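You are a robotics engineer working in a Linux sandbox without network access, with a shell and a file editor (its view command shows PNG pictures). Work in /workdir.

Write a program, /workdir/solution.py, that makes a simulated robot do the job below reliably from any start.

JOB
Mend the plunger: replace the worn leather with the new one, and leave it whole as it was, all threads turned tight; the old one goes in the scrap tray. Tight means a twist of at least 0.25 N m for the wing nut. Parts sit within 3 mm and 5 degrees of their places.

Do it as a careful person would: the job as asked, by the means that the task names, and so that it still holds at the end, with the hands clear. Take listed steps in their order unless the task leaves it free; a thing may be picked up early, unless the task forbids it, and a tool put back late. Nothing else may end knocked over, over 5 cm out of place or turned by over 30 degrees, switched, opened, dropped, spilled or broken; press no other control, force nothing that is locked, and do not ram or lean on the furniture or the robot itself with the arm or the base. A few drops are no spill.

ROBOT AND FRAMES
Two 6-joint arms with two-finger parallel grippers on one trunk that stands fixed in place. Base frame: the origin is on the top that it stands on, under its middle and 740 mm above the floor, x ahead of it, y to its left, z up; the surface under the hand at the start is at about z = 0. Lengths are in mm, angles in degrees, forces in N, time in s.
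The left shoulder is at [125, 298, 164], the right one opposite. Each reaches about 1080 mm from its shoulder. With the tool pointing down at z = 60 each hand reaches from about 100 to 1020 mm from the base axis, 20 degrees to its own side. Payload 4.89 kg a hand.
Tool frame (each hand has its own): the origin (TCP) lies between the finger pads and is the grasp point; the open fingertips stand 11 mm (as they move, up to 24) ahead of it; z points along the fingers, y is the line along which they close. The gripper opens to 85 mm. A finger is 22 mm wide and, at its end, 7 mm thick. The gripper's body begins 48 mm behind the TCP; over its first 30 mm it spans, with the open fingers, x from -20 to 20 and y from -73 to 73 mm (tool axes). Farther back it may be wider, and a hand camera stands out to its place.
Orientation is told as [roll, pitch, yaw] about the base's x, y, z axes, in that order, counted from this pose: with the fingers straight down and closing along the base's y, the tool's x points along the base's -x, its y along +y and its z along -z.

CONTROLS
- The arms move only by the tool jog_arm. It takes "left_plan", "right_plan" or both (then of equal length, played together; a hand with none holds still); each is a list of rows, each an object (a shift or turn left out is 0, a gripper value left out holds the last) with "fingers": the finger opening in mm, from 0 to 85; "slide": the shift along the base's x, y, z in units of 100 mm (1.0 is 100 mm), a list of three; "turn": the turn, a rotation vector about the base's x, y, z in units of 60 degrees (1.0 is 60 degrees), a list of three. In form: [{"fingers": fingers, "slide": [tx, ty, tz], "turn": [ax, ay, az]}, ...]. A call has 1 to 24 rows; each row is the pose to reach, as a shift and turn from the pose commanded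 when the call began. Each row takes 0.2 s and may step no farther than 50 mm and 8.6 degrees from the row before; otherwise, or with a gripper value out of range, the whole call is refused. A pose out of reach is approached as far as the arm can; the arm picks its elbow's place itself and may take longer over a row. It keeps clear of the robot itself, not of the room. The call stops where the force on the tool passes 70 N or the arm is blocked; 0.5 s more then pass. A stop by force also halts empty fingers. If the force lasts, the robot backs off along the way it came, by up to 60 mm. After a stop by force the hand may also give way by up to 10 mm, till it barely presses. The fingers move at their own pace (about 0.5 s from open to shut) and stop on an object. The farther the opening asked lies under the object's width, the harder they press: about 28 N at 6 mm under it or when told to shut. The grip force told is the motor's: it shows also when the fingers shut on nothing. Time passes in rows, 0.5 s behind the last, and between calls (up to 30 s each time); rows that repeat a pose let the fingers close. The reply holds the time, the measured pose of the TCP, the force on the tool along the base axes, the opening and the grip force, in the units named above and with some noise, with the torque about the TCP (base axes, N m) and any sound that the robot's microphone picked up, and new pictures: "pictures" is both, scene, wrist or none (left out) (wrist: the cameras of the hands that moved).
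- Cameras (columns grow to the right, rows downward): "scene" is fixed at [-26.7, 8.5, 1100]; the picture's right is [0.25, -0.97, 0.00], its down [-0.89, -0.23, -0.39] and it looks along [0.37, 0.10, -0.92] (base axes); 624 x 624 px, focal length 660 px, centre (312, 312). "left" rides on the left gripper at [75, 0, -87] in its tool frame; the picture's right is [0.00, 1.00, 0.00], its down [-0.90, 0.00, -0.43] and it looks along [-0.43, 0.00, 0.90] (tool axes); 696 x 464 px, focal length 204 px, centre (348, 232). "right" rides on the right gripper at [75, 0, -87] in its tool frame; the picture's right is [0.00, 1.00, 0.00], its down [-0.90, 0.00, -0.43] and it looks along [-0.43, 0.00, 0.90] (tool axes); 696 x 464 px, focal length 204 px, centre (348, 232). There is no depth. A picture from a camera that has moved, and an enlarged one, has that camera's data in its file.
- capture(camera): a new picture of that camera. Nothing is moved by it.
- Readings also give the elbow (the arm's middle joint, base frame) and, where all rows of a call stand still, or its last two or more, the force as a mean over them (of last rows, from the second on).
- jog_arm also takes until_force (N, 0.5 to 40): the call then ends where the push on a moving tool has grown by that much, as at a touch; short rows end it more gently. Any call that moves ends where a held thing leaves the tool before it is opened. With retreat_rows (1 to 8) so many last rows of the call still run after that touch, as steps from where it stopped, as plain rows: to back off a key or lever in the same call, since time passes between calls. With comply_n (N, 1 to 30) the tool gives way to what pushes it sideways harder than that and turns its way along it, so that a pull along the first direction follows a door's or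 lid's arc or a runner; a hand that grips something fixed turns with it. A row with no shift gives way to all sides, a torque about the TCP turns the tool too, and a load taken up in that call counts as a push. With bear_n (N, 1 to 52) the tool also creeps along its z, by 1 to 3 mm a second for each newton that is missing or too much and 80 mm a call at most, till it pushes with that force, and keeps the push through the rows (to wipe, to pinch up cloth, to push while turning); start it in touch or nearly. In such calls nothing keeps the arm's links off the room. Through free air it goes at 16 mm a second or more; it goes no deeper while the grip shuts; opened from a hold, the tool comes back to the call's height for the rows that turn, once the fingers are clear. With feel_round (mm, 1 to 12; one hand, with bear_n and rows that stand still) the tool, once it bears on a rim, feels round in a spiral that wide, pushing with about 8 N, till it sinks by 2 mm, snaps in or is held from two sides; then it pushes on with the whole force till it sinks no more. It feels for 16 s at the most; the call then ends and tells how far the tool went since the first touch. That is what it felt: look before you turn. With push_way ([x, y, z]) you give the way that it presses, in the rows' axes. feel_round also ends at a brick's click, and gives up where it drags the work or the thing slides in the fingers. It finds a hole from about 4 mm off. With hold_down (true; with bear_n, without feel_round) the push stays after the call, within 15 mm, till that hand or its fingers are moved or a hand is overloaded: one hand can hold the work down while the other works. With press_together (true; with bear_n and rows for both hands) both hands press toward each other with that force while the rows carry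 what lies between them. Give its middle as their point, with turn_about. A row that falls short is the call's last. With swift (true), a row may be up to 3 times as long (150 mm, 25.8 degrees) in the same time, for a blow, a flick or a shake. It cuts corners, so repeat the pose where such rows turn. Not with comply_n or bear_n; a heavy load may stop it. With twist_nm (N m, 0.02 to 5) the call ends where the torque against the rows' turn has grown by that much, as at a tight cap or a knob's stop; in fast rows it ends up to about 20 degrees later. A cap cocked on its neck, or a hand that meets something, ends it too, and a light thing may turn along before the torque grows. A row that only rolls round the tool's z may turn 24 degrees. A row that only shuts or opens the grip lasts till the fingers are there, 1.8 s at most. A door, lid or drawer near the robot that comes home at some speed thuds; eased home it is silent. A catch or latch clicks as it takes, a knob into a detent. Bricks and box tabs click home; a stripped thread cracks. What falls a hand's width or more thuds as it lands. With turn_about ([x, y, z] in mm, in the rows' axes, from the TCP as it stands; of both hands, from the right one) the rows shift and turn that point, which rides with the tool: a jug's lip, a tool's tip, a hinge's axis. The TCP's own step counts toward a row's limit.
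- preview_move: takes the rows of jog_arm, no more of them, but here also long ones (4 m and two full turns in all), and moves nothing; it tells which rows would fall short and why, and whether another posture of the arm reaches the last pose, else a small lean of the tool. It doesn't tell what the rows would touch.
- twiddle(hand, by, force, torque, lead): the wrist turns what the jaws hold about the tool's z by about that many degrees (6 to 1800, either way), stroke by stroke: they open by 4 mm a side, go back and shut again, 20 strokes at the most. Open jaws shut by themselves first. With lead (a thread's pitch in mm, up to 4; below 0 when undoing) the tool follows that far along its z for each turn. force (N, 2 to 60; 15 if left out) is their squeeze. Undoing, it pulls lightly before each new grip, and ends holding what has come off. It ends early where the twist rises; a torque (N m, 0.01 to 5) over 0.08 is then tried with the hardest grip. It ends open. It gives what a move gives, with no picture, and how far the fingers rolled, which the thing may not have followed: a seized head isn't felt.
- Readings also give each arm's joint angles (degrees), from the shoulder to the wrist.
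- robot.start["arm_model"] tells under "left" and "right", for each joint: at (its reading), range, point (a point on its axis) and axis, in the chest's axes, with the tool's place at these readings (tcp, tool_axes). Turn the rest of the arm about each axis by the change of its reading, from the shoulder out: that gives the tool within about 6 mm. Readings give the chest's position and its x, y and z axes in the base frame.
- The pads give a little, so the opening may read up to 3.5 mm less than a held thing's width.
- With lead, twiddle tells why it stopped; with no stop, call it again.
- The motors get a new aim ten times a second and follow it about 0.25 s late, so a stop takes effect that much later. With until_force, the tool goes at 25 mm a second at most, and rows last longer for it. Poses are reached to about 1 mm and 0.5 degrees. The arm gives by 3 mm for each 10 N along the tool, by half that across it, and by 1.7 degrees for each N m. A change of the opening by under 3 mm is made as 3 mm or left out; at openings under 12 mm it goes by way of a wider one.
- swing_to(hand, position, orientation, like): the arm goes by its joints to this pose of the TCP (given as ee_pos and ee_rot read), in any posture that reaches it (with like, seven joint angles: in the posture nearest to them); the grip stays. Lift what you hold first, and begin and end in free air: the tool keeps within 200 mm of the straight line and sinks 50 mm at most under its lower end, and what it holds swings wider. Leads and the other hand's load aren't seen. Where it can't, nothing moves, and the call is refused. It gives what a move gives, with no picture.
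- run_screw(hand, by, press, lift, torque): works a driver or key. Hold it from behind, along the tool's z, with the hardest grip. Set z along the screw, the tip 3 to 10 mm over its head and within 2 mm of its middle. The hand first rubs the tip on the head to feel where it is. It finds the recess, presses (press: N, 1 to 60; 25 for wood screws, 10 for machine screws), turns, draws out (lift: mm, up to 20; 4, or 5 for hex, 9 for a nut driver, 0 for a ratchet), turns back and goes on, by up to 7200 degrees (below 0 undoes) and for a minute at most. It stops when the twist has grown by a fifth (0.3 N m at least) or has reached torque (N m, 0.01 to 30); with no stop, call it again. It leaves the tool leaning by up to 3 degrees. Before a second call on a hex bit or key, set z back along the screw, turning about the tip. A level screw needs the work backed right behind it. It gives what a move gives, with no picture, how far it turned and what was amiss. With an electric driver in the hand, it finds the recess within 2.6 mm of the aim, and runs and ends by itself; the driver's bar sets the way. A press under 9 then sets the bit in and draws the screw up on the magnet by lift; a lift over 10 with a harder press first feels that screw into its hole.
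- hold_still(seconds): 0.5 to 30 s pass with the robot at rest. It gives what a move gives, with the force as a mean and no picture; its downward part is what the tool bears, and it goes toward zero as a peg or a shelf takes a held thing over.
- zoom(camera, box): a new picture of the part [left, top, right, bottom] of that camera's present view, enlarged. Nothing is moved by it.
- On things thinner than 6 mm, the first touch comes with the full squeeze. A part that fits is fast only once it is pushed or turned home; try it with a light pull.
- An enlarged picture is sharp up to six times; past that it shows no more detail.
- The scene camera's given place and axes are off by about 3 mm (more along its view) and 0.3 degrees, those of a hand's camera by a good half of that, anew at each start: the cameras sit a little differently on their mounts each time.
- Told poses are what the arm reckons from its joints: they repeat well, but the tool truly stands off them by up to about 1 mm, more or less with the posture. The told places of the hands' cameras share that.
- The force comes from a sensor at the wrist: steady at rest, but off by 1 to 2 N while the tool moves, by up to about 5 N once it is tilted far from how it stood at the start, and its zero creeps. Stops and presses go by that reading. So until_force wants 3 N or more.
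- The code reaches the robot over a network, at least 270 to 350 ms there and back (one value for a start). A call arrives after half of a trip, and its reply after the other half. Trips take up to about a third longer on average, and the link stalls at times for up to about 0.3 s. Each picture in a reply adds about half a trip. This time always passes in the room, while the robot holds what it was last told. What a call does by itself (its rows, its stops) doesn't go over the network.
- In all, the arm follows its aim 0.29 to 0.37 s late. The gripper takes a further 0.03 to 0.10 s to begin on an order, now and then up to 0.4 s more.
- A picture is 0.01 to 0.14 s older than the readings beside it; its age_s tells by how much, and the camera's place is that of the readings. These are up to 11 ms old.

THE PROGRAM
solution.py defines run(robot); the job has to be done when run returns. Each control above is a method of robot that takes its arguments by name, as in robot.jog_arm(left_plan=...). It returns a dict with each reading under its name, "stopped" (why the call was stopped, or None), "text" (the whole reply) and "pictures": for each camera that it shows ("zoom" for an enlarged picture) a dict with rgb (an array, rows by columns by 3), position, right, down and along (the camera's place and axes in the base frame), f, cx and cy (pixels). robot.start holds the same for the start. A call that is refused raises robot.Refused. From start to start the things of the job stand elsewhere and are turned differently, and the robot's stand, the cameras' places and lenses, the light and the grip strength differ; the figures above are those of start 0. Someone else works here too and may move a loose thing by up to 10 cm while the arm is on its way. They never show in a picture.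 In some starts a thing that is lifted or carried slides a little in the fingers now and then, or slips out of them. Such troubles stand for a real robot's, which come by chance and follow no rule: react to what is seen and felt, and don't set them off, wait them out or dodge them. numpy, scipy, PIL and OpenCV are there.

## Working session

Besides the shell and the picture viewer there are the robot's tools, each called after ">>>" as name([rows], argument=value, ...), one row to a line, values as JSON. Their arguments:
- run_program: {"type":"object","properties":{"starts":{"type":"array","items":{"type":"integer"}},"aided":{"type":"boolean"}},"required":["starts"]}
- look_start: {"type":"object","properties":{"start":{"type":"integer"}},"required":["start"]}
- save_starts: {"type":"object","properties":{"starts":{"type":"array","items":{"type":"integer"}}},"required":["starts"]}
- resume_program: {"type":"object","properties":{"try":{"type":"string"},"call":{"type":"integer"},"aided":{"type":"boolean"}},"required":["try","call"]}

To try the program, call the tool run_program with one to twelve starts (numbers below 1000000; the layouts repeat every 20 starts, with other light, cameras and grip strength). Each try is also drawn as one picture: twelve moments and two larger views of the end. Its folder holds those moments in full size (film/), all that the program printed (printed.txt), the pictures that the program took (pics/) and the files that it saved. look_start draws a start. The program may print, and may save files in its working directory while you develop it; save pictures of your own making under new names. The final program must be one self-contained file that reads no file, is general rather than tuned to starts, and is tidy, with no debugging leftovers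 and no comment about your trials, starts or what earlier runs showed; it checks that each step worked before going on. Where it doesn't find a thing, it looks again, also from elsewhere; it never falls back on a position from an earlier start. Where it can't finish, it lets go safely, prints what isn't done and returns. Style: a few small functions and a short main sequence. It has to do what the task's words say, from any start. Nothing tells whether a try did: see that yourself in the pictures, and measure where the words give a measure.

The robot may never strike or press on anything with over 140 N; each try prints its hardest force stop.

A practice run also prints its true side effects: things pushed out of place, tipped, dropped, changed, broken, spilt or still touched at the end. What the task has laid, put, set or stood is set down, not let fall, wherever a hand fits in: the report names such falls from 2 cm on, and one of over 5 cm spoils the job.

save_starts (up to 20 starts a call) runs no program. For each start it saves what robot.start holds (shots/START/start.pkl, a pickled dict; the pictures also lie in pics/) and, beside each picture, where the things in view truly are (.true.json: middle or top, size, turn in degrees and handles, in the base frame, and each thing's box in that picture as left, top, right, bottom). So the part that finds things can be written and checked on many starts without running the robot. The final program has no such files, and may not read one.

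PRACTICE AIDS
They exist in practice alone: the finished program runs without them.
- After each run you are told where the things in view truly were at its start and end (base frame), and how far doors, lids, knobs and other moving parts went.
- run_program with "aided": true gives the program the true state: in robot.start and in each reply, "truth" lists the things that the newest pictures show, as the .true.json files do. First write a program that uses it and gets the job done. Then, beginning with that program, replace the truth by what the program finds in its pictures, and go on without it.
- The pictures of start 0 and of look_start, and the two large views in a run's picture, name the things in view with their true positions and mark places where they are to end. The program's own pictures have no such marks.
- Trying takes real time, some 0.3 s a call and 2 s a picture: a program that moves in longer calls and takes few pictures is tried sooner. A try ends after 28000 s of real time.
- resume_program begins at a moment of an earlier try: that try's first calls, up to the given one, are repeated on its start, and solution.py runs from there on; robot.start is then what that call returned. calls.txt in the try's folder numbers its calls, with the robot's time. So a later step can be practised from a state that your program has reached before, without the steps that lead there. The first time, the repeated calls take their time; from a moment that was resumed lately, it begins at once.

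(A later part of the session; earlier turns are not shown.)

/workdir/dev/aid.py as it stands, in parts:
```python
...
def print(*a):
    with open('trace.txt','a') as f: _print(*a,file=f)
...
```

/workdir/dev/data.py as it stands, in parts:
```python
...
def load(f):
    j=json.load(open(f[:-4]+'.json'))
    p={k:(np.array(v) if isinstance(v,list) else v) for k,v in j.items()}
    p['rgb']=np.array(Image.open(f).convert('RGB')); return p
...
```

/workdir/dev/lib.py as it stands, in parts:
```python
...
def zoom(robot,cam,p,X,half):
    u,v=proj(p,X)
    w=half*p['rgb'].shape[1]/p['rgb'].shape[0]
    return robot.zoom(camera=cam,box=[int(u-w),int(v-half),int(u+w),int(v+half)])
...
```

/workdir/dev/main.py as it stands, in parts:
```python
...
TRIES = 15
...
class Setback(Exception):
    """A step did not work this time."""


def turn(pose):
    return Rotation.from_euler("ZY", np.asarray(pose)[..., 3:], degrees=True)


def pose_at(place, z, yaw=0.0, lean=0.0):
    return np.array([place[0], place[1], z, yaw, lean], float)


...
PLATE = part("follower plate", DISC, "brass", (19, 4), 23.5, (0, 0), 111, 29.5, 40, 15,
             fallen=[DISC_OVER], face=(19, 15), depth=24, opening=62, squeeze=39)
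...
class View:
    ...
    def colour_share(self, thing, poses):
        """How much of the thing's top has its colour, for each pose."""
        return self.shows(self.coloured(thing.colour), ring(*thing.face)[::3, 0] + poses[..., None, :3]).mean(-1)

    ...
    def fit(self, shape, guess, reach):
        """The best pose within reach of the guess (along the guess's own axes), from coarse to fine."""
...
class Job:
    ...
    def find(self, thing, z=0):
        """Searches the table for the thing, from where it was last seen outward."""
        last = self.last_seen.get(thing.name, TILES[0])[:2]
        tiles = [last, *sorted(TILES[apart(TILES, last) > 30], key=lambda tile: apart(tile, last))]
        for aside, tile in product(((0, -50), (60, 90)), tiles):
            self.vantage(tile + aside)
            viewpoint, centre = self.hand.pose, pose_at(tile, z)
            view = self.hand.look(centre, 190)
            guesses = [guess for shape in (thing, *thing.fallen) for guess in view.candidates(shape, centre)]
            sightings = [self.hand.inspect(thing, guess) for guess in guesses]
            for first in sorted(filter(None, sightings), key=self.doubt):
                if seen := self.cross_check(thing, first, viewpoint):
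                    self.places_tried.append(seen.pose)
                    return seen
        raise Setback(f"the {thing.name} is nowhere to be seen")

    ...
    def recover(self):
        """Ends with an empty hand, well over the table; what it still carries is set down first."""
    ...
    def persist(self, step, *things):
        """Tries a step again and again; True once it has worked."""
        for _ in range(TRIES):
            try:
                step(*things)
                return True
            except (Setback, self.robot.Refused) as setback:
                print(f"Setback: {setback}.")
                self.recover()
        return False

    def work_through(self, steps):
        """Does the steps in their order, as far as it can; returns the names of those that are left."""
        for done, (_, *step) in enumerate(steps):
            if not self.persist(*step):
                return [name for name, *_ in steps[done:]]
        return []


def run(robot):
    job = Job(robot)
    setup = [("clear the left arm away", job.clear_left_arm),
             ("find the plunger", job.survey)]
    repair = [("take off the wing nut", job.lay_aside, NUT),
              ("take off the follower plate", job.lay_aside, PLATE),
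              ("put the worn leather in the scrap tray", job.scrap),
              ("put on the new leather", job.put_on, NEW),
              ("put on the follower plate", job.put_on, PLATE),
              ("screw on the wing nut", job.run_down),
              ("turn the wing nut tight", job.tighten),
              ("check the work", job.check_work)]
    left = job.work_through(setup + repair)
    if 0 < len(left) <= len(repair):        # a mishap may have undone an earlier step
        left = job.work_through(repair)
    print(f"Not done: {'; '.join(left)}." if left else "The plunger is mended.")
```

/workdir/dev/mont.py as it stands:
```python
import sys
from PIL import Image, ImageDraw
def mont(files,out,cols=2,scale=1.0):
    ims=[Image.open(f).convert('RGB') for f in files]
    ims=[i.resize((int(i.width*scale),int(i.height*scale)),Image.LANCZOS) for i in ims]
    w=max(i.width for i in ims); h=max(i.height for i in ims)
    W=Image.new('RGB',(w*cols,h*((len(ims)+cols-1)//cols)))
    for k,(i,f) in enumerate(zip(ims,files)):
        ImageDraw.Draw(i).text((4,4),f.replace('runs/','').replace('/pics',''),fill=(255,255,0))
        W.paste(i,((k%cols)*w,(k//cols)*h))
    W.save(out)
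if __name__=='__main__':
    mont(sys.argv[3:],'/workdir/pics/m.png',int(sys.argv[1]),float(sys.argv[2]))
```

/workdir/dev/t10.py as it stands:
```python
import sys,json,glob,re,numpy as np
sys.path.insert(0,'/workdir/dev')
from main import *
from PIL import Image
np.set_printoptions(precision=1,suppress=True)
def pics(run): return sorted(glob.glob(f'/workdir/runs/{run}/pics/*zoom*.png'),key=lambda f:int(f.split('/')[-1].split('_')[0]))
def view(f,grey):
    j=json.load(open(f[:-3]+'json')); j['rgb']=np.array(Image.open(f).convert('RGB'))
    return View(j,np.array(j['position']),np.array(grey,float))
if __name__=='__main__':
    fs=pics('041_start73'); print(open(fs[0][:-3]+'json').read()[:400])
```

```bash
cd /workdir; python3 - <<'E'
import sys
sys.path.insert(0,'dev'); from rep import *
rep('''    """A step did not work this time."""
''','''    """A step did not work this time."""


class Lost(Setback):
    """A search of the whole table has found nothing."""
''')
rep('''raise Setback(f"the {thing.name} is nowhere to be seen")''','''raise Lost(f"the {thing.name} is nowhere to be seen")''')
rep('''        """Tries a step again and again; True once it has worked."""
        for _ in range(TRIES):
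''','''        """Tries a step again and again, though it soon gives up a lost thing. True once it has worked."""
        patience = TRIES
        while patience > 0:
''')
rep('''                print(f"Setback: {setback}.")
                self.recover()
''','''                print(f"Setback: {setback}.")
                patience -= 5 if isinstance(setback, Lost) else 1
                self.recover()
''')
rep('''              ("screw on the wing nut", job.run_down),
              ("turn the wing nut tight", job.tighten),
              ("check the work", job.check_work)]
    left = job.work_through(setup + repair)
    if 0 < len(left) <= len(repair):        # a mishap may have undone an earlier step
        left = job.work_through(repair)
''','''              ("screw on the wing nut", job.run_down)]
    finish = [("turn the wing nut tight", job.tighten),
              ("check the work", job.check_work)]
    left = job.work_through(setup + repair + finish)
    if 0 < len(left) <= len(finish):        # the nut is on, but something is amiss under it
        left = job.work_through(repair + finish)
''')
E
cp dev/main.py dev/main_v7.py; cp dev/main.py solution.py; python3 -m pyflakes solution.py 2>&1 | head; python3 -c "import solution"; awk 'length>120' solution.py; diff dev/main_v6.py solution.py | grep -c '^[<>]'; sed -n '/def scrap/,/def put_on/p;/def check_work/,/def recover/p' solution.py
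```

```text
python3.13: No module named pyflakes
102
    def scrap(self):
        """Sets the worn leather down in the tray. If it has fallen in, it stays only where no grip gets at it."""
        if (self.scrapped or len(self.grips_tried[WORN.name]) > 5) and self.in_tray():
            return
        self.scrapped = False
        tray = self.find(TRAY).pose
        self.take(WORN)
        self.hand.travel(pose_at(tray[:2] + [10, 0], 70))
        now = self.confirm(TRAY, tray).pose      # the load hides part of it, so this only tells whether it has moved
        self.set_down(WORN, pose_at(now if apart(now, tray) > 8 else tray, TRAY_FLOOR))
        self.scrapped = True

    def put_on(self, thing):
    def check_work(self):
        for thing in (NEW, PLATE, NUT):
            self.seated(thing)
        self.scrap()

    def recover(self):
```

>>> run_program(starts=[4013,4117,4206,4318,4400,4503,4608,4711,4815,4919,5004,5110])

```text
start 4013: the program ran to its end; ended at 783 s after 410 calls; force stops 0; side effects: none; picture: runs/064_start4013/film.png
truly, at the start (base frame, mm): new leather middle [144.0, -223.0, 9.0], turned 84.0 degrees; follower plate middle [155.0, 0.0, 119.0], turned -90.0 degrees; wing nut middle [155.0, 0.0, 138.0], turned -90.0 degrees; worn leather middle [155.0, 0.0, 103.0], turned -90.0 degrees; scrap top [135.0, 240.0, 4.0], turned -90.0 degrees; leaflet middle [419.0, 123.0, 133.0], turned -71.0 degrees; grease tin middle [590.0, -480.0, 25.0], turned -90.0 degrees
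truly, at the end (base frame, mm): new leather middle [156.0, 0.0, 103.0], turned 84.0 degrees; follower plate middle [156.0, 0.0, 119.0], turned -93.0 degrees; wing nut middle [155.0, 0.0, 139.0], turned 79.0 degrees; worn leather middle [135.0, 240.0, 13.0], turned -92.0 degrees; scrap top [135.0, 240.0, 4.0], turned -90.0 degrees; leaflet middle [419.0, 123.0, 133.0], turned -71.0 degrees; scrap tray middle [135.0, 240.0, 14.0], turned -90.0 degrees
The plunger is mended.

start 4117: the program ran to its end; ended at 798 s after 411 calls; force stops 0; side effects: none; picture: runs/064_start4117/film.png
truly, at the start (base frame, mm): new leather middle [103.0, -200.0, 9.0], turned 142.0 degrees; follower plate middle [205.0, 0.0, 119.0], turned -90.0 degrees; wing nut middle [205.0, 0.0, 138.0], turned -90.0 degrees; worn leather middle [205.0, 0.0, 103.0], turned -90.0 degrees; scrap top [185.0, 240.0, 4.0], turned -90.0 degrees; grease tin middle [640.0, -480.0, 25.0], turned -90.0 degrees; leaflet middle [416.0, 72.0, 133.0], turned -75.0 degrees
truly, at the end (base frame, mm): new leather middle [205.0, 0.0, 103.0], turned 168.0 degrees; follower plate middle [205.0, 0.0, 119.0], turned -90.0 degrees; wing nut middle [205.0, 0.0, 139.0], turned 61.0 degrees; worn leather middle [184.0, 241.0, 13.0], turned -90.0 degrees; scrap top [185.0, 240.0, 4.0], turned -90.0 degrees; scrap tray middle [185.0, 240.0, 14.0], turned -90.0 degrees; leaflet middle [416.0, 72.0, 133.0], turned -75.0 degrees
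The plunger is mended.

start 4206: the program ran to its end; ended at 858 s after 416 calls; force stops 0; side effects: none; picture: runs/064_start4206/film.png
truly, at the start (base frame, mm): new leather middle [97.0, -191.0, 9.0], turned -126.0 degrees; follower plate middle [205.0, -100.0, 119.0], turned -90.0 degrees; wing nut middle [205.0, -100.0, 138.0], turned -90.0 degrees; worn leather middle [205.0, -100.0, 103.0], turned -90.0 degrees; scrap top [185.0, 140.0, 4.0], turned -90.0 degrees; leaflet middle [447.0, 11.0, 133.0], turned -98.0 degrees
truly, at the end (base frame, mm): new leather middle [205.0, -99.0, 103.0], turned -125.0 degrees; follower plate middle [205.0, -99.0, 119.0], turned -96.0 degrees; wing nut middle [205.0, -100.0, 139.0], turned 64.0 degrees; worn leather middle [185.0, 140.0, 13.0], turned -90.0 degrees; scrap top [185.0, 140.0, 4.0], turned -90.0 degrees; leaflet middle [447.0, 11.0, 133.0], turned -98.0 degrees; scrap tray middle [185.0, 140.0, 14.0], turned -90.0 degrees
The plunger is mended.

start 4318: the program ran to its end; ended at 822 s after 404 calls; force stops 0; side effects: none; picture: runs/064_start4318/film.png
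truly, at the start (base frame, mm): new leather middle [251.0, -188.0, 9.0], turned 124.0 degrees; follower plate middle [255.0, -50.0, 119.0], turned -90.0 degrees; wing nut middle [255.0, -50.0, 138.0], turned -90.0 degrees; worn leather middle [255.0, -50.0, 103.0], turned -90.0 degrees; leaflet middle [444.0, 81.0, 133.0], turned -88.0 degrees
truly, at the end (base frame, mm): new leather middle [256.0, -50.0, 103.0], turned 123.0 degrees; follower plate middle [255.0, -49.0, 119.0], turned -91.0 degrees; wing nut middle [255.0, -50.0, 139.0], turned 65.0 degrees; worn leather middle [235.0, 190.0, 13.0], turned -90.0 degrees; scrap top [235.0, 190.0, 4.0], turned -90.0 degrees; leaflet middle [444.0, 81.0, 133.0], turned -88.0 degrees; scrap tray middle [235.0, 190.0, 14.0], turned -90.0 degrees
The plunger is mended.

start 4400: the program ran to its end; ended at 794 s after 412 calls; force stops 0; side effects: none; picture: runs/064_start4400/film.png
truly, at the start (base frame, mm): new leather middle [378.0, -57.0, 9.0], turned -79.0 degrees; follower plate middle [255.0, 50.0, 119.0], turned -90.0 degrees; wing nut middle [255.0, 50.0, 138.0], turned -90.0 degrees; worn leather middle [255.0, 50.0, 103.0], turned -90.0 degrees; scrap top [235.0, 290.0, 4.0], turned -90.0 degrees; leaflet middle [591.0, -67.0, 133.0], turned -85.0 degrees
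truly, at the end (base frame, mm): new leather middle [255.0, 50.0, 103.0], turned -79.0 degrees; follower plate middle [255.0, 50.0, 119.0], turned -94.0 degrees; wing nut middle [255.0, 50.0, 139.0], turned 63.0 degrees; worn leather middle [235.0, 286.0, 13.0], turned -94.0 degrees; scrap top [235.0, 290.0, 4.0], turned -90.0 degrees; scrap tray middle [235.0, 290.0, 14.0], turned -90.0 degrees; leaflet middle [591.0, -67.0, 133.0], turned -85.0 degrees
The plunger is mended.

start 4503: the program ran to its end; ended at 910 s after 426 calls; force stops 0; side effects: none; picture: runs/064_start4503/film.png
truly, at the start (base frame, mm): new leather middle [193.0, -94.0, 9.0], turned 21.0 degrees; follower plate middle [305.0, -100.0, 119.0], turned -90.0 degrees; wing nut middle [305.0, -100.0, 138.0], turned -90.0 degrees; worn leather middle [305.0, -100.0, 103.0], turned -90.0 degrees; scrap top [285.0, 140.0, 4.0], turned -90.0 degrees; leaflet middle [620.0, -103.0, 133.0], turned -107.0 degrees; scrap tray middle [285.0, 140.0, 14.0], turned -90.0 degrees
truly, at the end (base frame, mm): new leather middle [305.0, -100.0, 103.0], turned 21.0 degrees; follower plate middle [306.0, -100.0, 119.0], turned -90.0 degrees; wing nut middle [305.0, -100.0, 139.0], turned 69.0 degrees; worn leather middle [285.0, 140.0, 13.0], turned -90.0 degrees; scrap top [285.0, 140.0, 4.0], turned -90.0 degrees; scrap tray middle [285.0, 140.0, 14.0], turned -90.0 degrees; leaflet middle [620.0, -103.0, 133.0], turned -107.0 degrees
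Setback: the wing nut is not where it should be.
The plunger is mended.

start 4608: the program ran to its end; ended at 862 s after 426 calls; force stops 0; side effects: none; picture: runs/064_start4608/film.png
truly, at the start (base frame, mm): new leather middle [160.0, -139.0, 9.0], turned 8.0 degrees; follower plate middle [255.0, 50.0, 119.0], turned -90.0 degrees; wing nut middle [255.0, 50.0, 138.0], turned -90.0 degrees; worn leather middle [255.0, 50.0, 103.0], turned -90.0 degrees; scrap top [235.0, 290.0, 4.0], turned -90.0 degrees; leaflet middle [529.0, 56.0, 133.0], turned -102.0 degrees
truly, at the end (base frame, mm): new leather middle [255.0, 50.0, 103.0], turned 9.0 degrees; follower plate middle [255.0, 50.0, 119.0], turned -105.0 degrees; wing nut middle [255.0, 50.0, 139.0], turned 69.0 degrees; worn leather middle [235.0, 286.0, 13.0], turned -104.0 degrees; scrap top [235.0, 290.0, 4.0], turned -90.0 degrees; leaflet middle [529.0, 56.0, 133.0], turned -102.0 degrees; scrap tray middle [235.0, 290.0, 14.0], turned -90.0 degrees
The plunger is mended.

start 4711: the program ran to its end; ended at 857 s after 426 calls; force stops 0; side effects: none; picture: runs/064_start4711/film.png
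truly, at the start (base frame, mm): new leather middle [226.0, -227.0, 9.0], turned -35.0 degrees; follower plate middle [305.0, -100.0, 119.0], turned -90.0 degrees; wing nut middle [305.0, -100.0, 138.0], turned -90.0 degrees; worn leather middle [305.0, -100.0, 103.0], turned -90.0 degrees; scrap top [285.0, 140.0, 4.0], turned -90.0 degrees; leaflet middle [526.0, -76.0, 133.0], turned -87.0 degrees; grease tin middle [740.0, -580.0, 25.0], turned -90.0 degrees; scrap tray middle [285.0, 140.0, 14.0], turned -90.0 degrees
truly, at the end (base frame, mm): new leather middle [305.0, -99.0, 103.0], turned -34.0 degrees; follower plate middle [305.0, -100.0, 119.0], turned -90.0 degrees; wing nut middle [305.0, -100.0, 139.0], turned 70.0 degrees; worn leather middle [286.0, 140.0, 13.0], turned -90.0 degrees; scrap top [285.0, 140.0, 4.0], turned -90.0 degrees; scrap tray middle [285.0, 140.0, 14.0], turned -90.0 degrees; leaflet middle [526.0, -76.0, 133.0], turned -87.0 degrees
Setback: a part slipped out of the fingers.
The plunger is mended.

start 4815: the program ran to its end; ended at 1455 s after 718 calls; force stops 0; side effects: none; picture: runs/064_start4815/film.png
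truly, at the start (base frame, mm): new leather middle [282.0, -234.0, 9.0], turned -107.0 degrees; follower plate middle [255.0, -100.0, 119.0], turned -90.0 degrees; wing nut middle [255.0, -100.0, 138.0], turned -90.0 degrees; worn leather middle [255.0, -100.0, 103.0], turned -90.0 degrees; scrap top [235.0, 140.0, 4.0], turned -90.0 degrees; leaflet middle [539.0, -44.0, 133.0], turned -83.0 degrees
truly, at the end (base frame, mm): new leather middle [255.0, -99.0, 103.0], turned -106.0 degrees; follower plate middle [255.0, -99.0, 119.0], turned -85.0 degrees; wing nut middle [255.0, -100.0, 139.0], turned -107.0 degrees; worn leather middle [235.0, 140.0, 13.0], turned -84.0 degrees; scrap top [235.0, 140.0, 4.0], turned -90.0 degrees; scrap tray middle [235.0, 140.0, 14.0], turned -90.0 degrees; leaflet middle [539.0, -44.0, 133.0], turned -83.0 degrees
Setback: a part slipped out of the fingers.
Setback: a part slipped out of the fingers.
Setback: a part slipped out of the fingers.
Setback: the follower plate is not where it should be.
Setback: the wing nut is not in the fingers as it should be.
Setback: a part slipped out of the fingers.
Setback: a part slipped out of the fingers.
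Setback: a part slipped out of the fingers.
The plunger is mended.

start 4919: the program ran to its end; ended at 1588 s after 782 calls; force stops 0; side effects: none; picture: runs/064_start4919/film.png
truly, at the start (base frame, mm): new leather middle [315.0, -100.0, 9.0], turned -170.0 degrees; follower plate middle [205.0, -100.0, 119.0], turned -90.0 degrees; wing nut middle [205.0, -100.0, 138.0], turned -90.0 degrees; worn leather middle [205.0, -100.0, 103.0], turned -90.0 degrees; scrap top [185.0, 140.0, 4.0], turned -90.0 degrees; leaflet middle [505.0, -86.0, 133.0], turned -80.0 degrees
truly, at the end (base frame, mm): new leather middle [205.0, -99.0, 103.0], turned -170.0 degrees; follower plate middle [205.0, -100.0, 119.0], turned -90.0 degrees; wing nut middle [205.0, -100.0, 139.0], turned 71.0 degrees; worn leather middle [184.0, 138.0, 13.0], turned -89.0 degrees; scrap top [185.0, 140.0, 4.0], turned -90.0 degrees; scrap tray middle [185.0, 140.0, 14.0], turned -90.0 degrees; leaflet middle [505.0, -86.0, 133.0], turned -80.0 degrees
Setback: the follower plate is not in its place.
Setback: the follower plate is not in its place.
Setback: the follower plate is not in its place.
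Setback: the follower plate is not in its place.
Setback: the follower plate is not in its place.
Setback: the follower plate is not in its place.
Setback: the follower plate is not in its place.
Setback: the follower plate is not in its place.
Setback: the follower plate is not in its place.
Setback: the follower plate is not in its place.
Setback: the follower plate is not in its place.
Setback: the follower plate is not in its place.
Setback: the follower plate is not in its place.
Setback: the follower plate is not in its place.
Setback: the follower plate is not in its place.
The plunger is mended.

start 5004: the program ran to its end; ended at 897 s after 429 calls; force stops 0; side effects: none; picture: runs/064_start5004/film.png
truly, at the start (base frame, mm): new leather middle [154.0, -163.0, 9.0], turned 83.0 degrees; follower plate middle [305.0, -150.0, 119.0], turned -90.0 degrees; wing nut middle [305.0, -150.0, 138.0], turned -90.0 degrees; worn leather middle [305.0, -150.0, 103.0], turned -90.0 degrees; scrap top [285.0, 90.0, 4.0], turned -90.0 degrees; leaflet middle [557.0, -146.0, 133.0], turned -107.0 degrees; scrap tray middle [285.0, 90.0, 14.0], turned -90.0 degrees
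truly, at the end (base frame, mm): new leather middle [305.0, -150.0, 103.0], turned 82.0 degrees; follower plate middle [305.0, -150.0, 119.0], turned -90.0 degrees; wing nut middle [305.0, -150.0, 139.0], turned 47.0 degrees; worn leather middle [286.0, 91.0, 13.0], turned -90.0 degrees; scrap top [285.0, 90.0, 4.0], turned -90.0 degrees; scrap tray middle [285.0, 90.0, 14.0], turned -90.0 degrees; leaflet middle [557.0, -146.0, 133.0], turned -107.0 degrees
Setback: the wing nut is not where it should be.
The plunger is mended.

start 5110: the program ran to its end; ended at 1005 s after 512 calls; force stops 0; side effects: none; picture: runs/064_start5110/film.png
truly, at the start (base frame, mm): new leather middle [179.0, -77.0, 9.0], turned 18.0 degrees; follower plate middle [255.0, 50.0, 119.0], turned -90.0 degrees; wing nut middle [255.0, 50.0, 138.0], turned -90.0 degrees; worn leather middle [255.0, 50.0, 103.0], turned -90.0 degrees; scrap top [235.0, 290.0, 4.0], turned -90.0 degrees; leaflet middle [541.0, 52.0, 133.0], turned -99.0 degrees
truly, at the end (base frame, mm): new leather middle [255.0, 51.0, 103.0], turned 8.0 degrees; follower plate middle [255.0, 50.0, 119.0], turned -76.0 degrees; wing nut middle [255.0, 50.0, 139.0], turned 65.0 degrees; worn leather middle [236.0, 287.0, 13.0], turned -90.0 degrees; scrap top [235.0, 290.0, 4.0], turned -90.0 degrees; leaflet middle [541.0, 52.0, 133.0], turned -99.0 degrees; scrap tray middle [235.0, 290.0, 14.0], turned -90.0 degrees
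Setback: something is in the way under the wing nut.
Setback: a part slipped out of the fingers.
Setback: a part slipped out of the fingers.
Setback: a part slipped out of the fingers.
The plunger is mended.
```

```bash
cd /workdir; cmp dev/main_v7.py solution.py && cmp solution.py runs/064_start4919/solution.py && echo "v7 in place, same as tried"; python3 - <<'E'
import glob,json,numpy as np
fs=sorted(glob.glob('runs/064_start4919/pics/*zoom.png'),key=lambda f:int(f.split('/')[-1].split('_')[0]))
out=[]
for f in fs:
    j=json.load(open(f[:-3]+'json')); out.append((f.split('/')[-1][:-9],np.round(j['position']).astype(int).tolist()))
print(len(fs)); print([n for n,p in out if abs(p[0]-128)<6 and abs(p[1]+100)<5 and 265<p[2]<285])
E
cat runs/064_start4919/printed.txt | wc -l
```

```text
v7 in place, same as tried
176
['020', '035', '036', '048', '155', '156', '201', '224', '225', '264', '265', '266', '294', '302', '303', '304', '354', '355', '412', '413', '433', '434', '438', '439', '442', '443', '446', '447', '450', '451', '454', '455', '458', '459', '462', '463', '466', '467', '470', '471', '474', '475', '478', '479', '483', '484', '487', '488', '491', '492', '506', '507', '517', '603', '604', '641', '642', '643', '677', '678', '679', '726', '727', '791', '792', '822', '823', '824']
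16
```

View /workdir/runs/064_start4919/film.png

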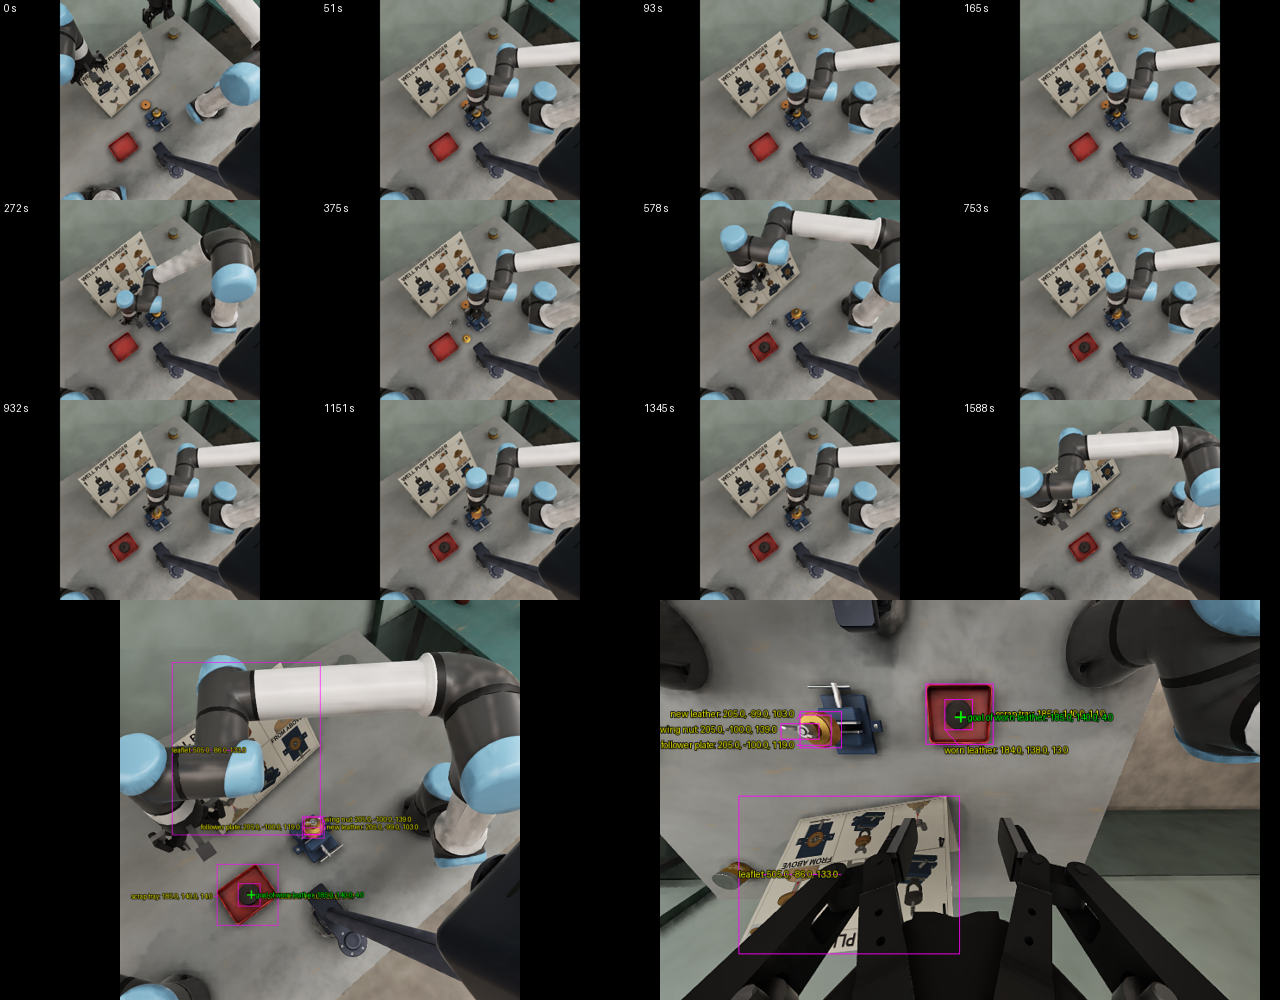

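```bash
cd /workdir; P=runs/064_start4919/pics; python3 dev/mont.py 3 0.6 $P/434_zoom.png $P/492_zoom.png $P/823_zoom.png; cat > dev/t22.py <<'E'
import sys; sys.path.insert(0,'/workdir/dev')
from t10 import *
fs=pics('064_start4919'); grey=np.median(np.array(Image.open(fs[0]).convert('RGB')).reshape(-1,3),0)
for n in (434,439,492,823):
    v=view(f'/workdir/runs/064_start4919/pics/{n}_zoom.png',grey)
    s=v.fit(PLATE,pose_at((205,-100),116),(4,4,7,0,0)); print(n,s.pose,round(s.score,2),round(v.colour_share(PLATE,s.pose),2))
E
python3 dev/t22.py
```

```text
434 [ 200.4 -102.3  123.7    0.     0. ] 0.27 0.58
439 [ 203.  -101.2  109.6    0.     0. ] 0.5 0.75
492 [ 203.  -101.1  109.6    0.     0. ] 0.47 0.75
823 [ 203.5 -101.1  109.4    0.     0. ] 0.46 0.75
```

View /workdir/pics/m.png

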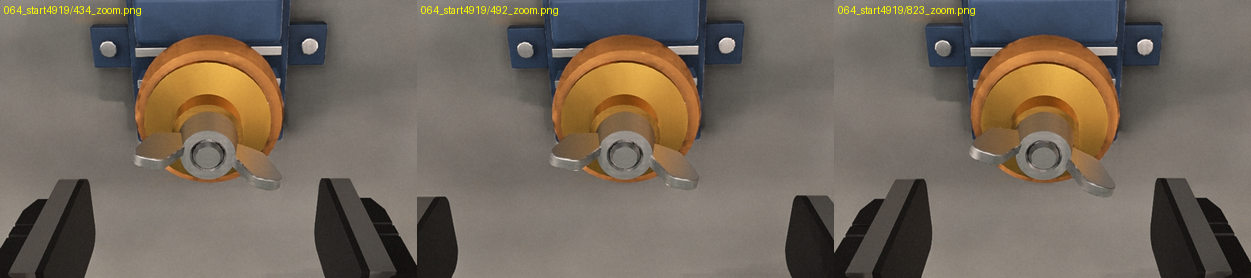

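```bash
cd /workdir; cmp solution.py runs/064_start5110/solution.py && echo "same as tried"; grep -nE "open\(|truth|trace|np\.load|pickle|start ?[0-9]|TODO|debug" solution.py; grep -c "slipped" runs/064_*/printed.txt | grep -v ':0'
```

```text
same as tried
runs/064_start4711/printed.txt:1
runs/064_start4815/printed.txt:6
runs/064_start5110/printed.txt:3
```

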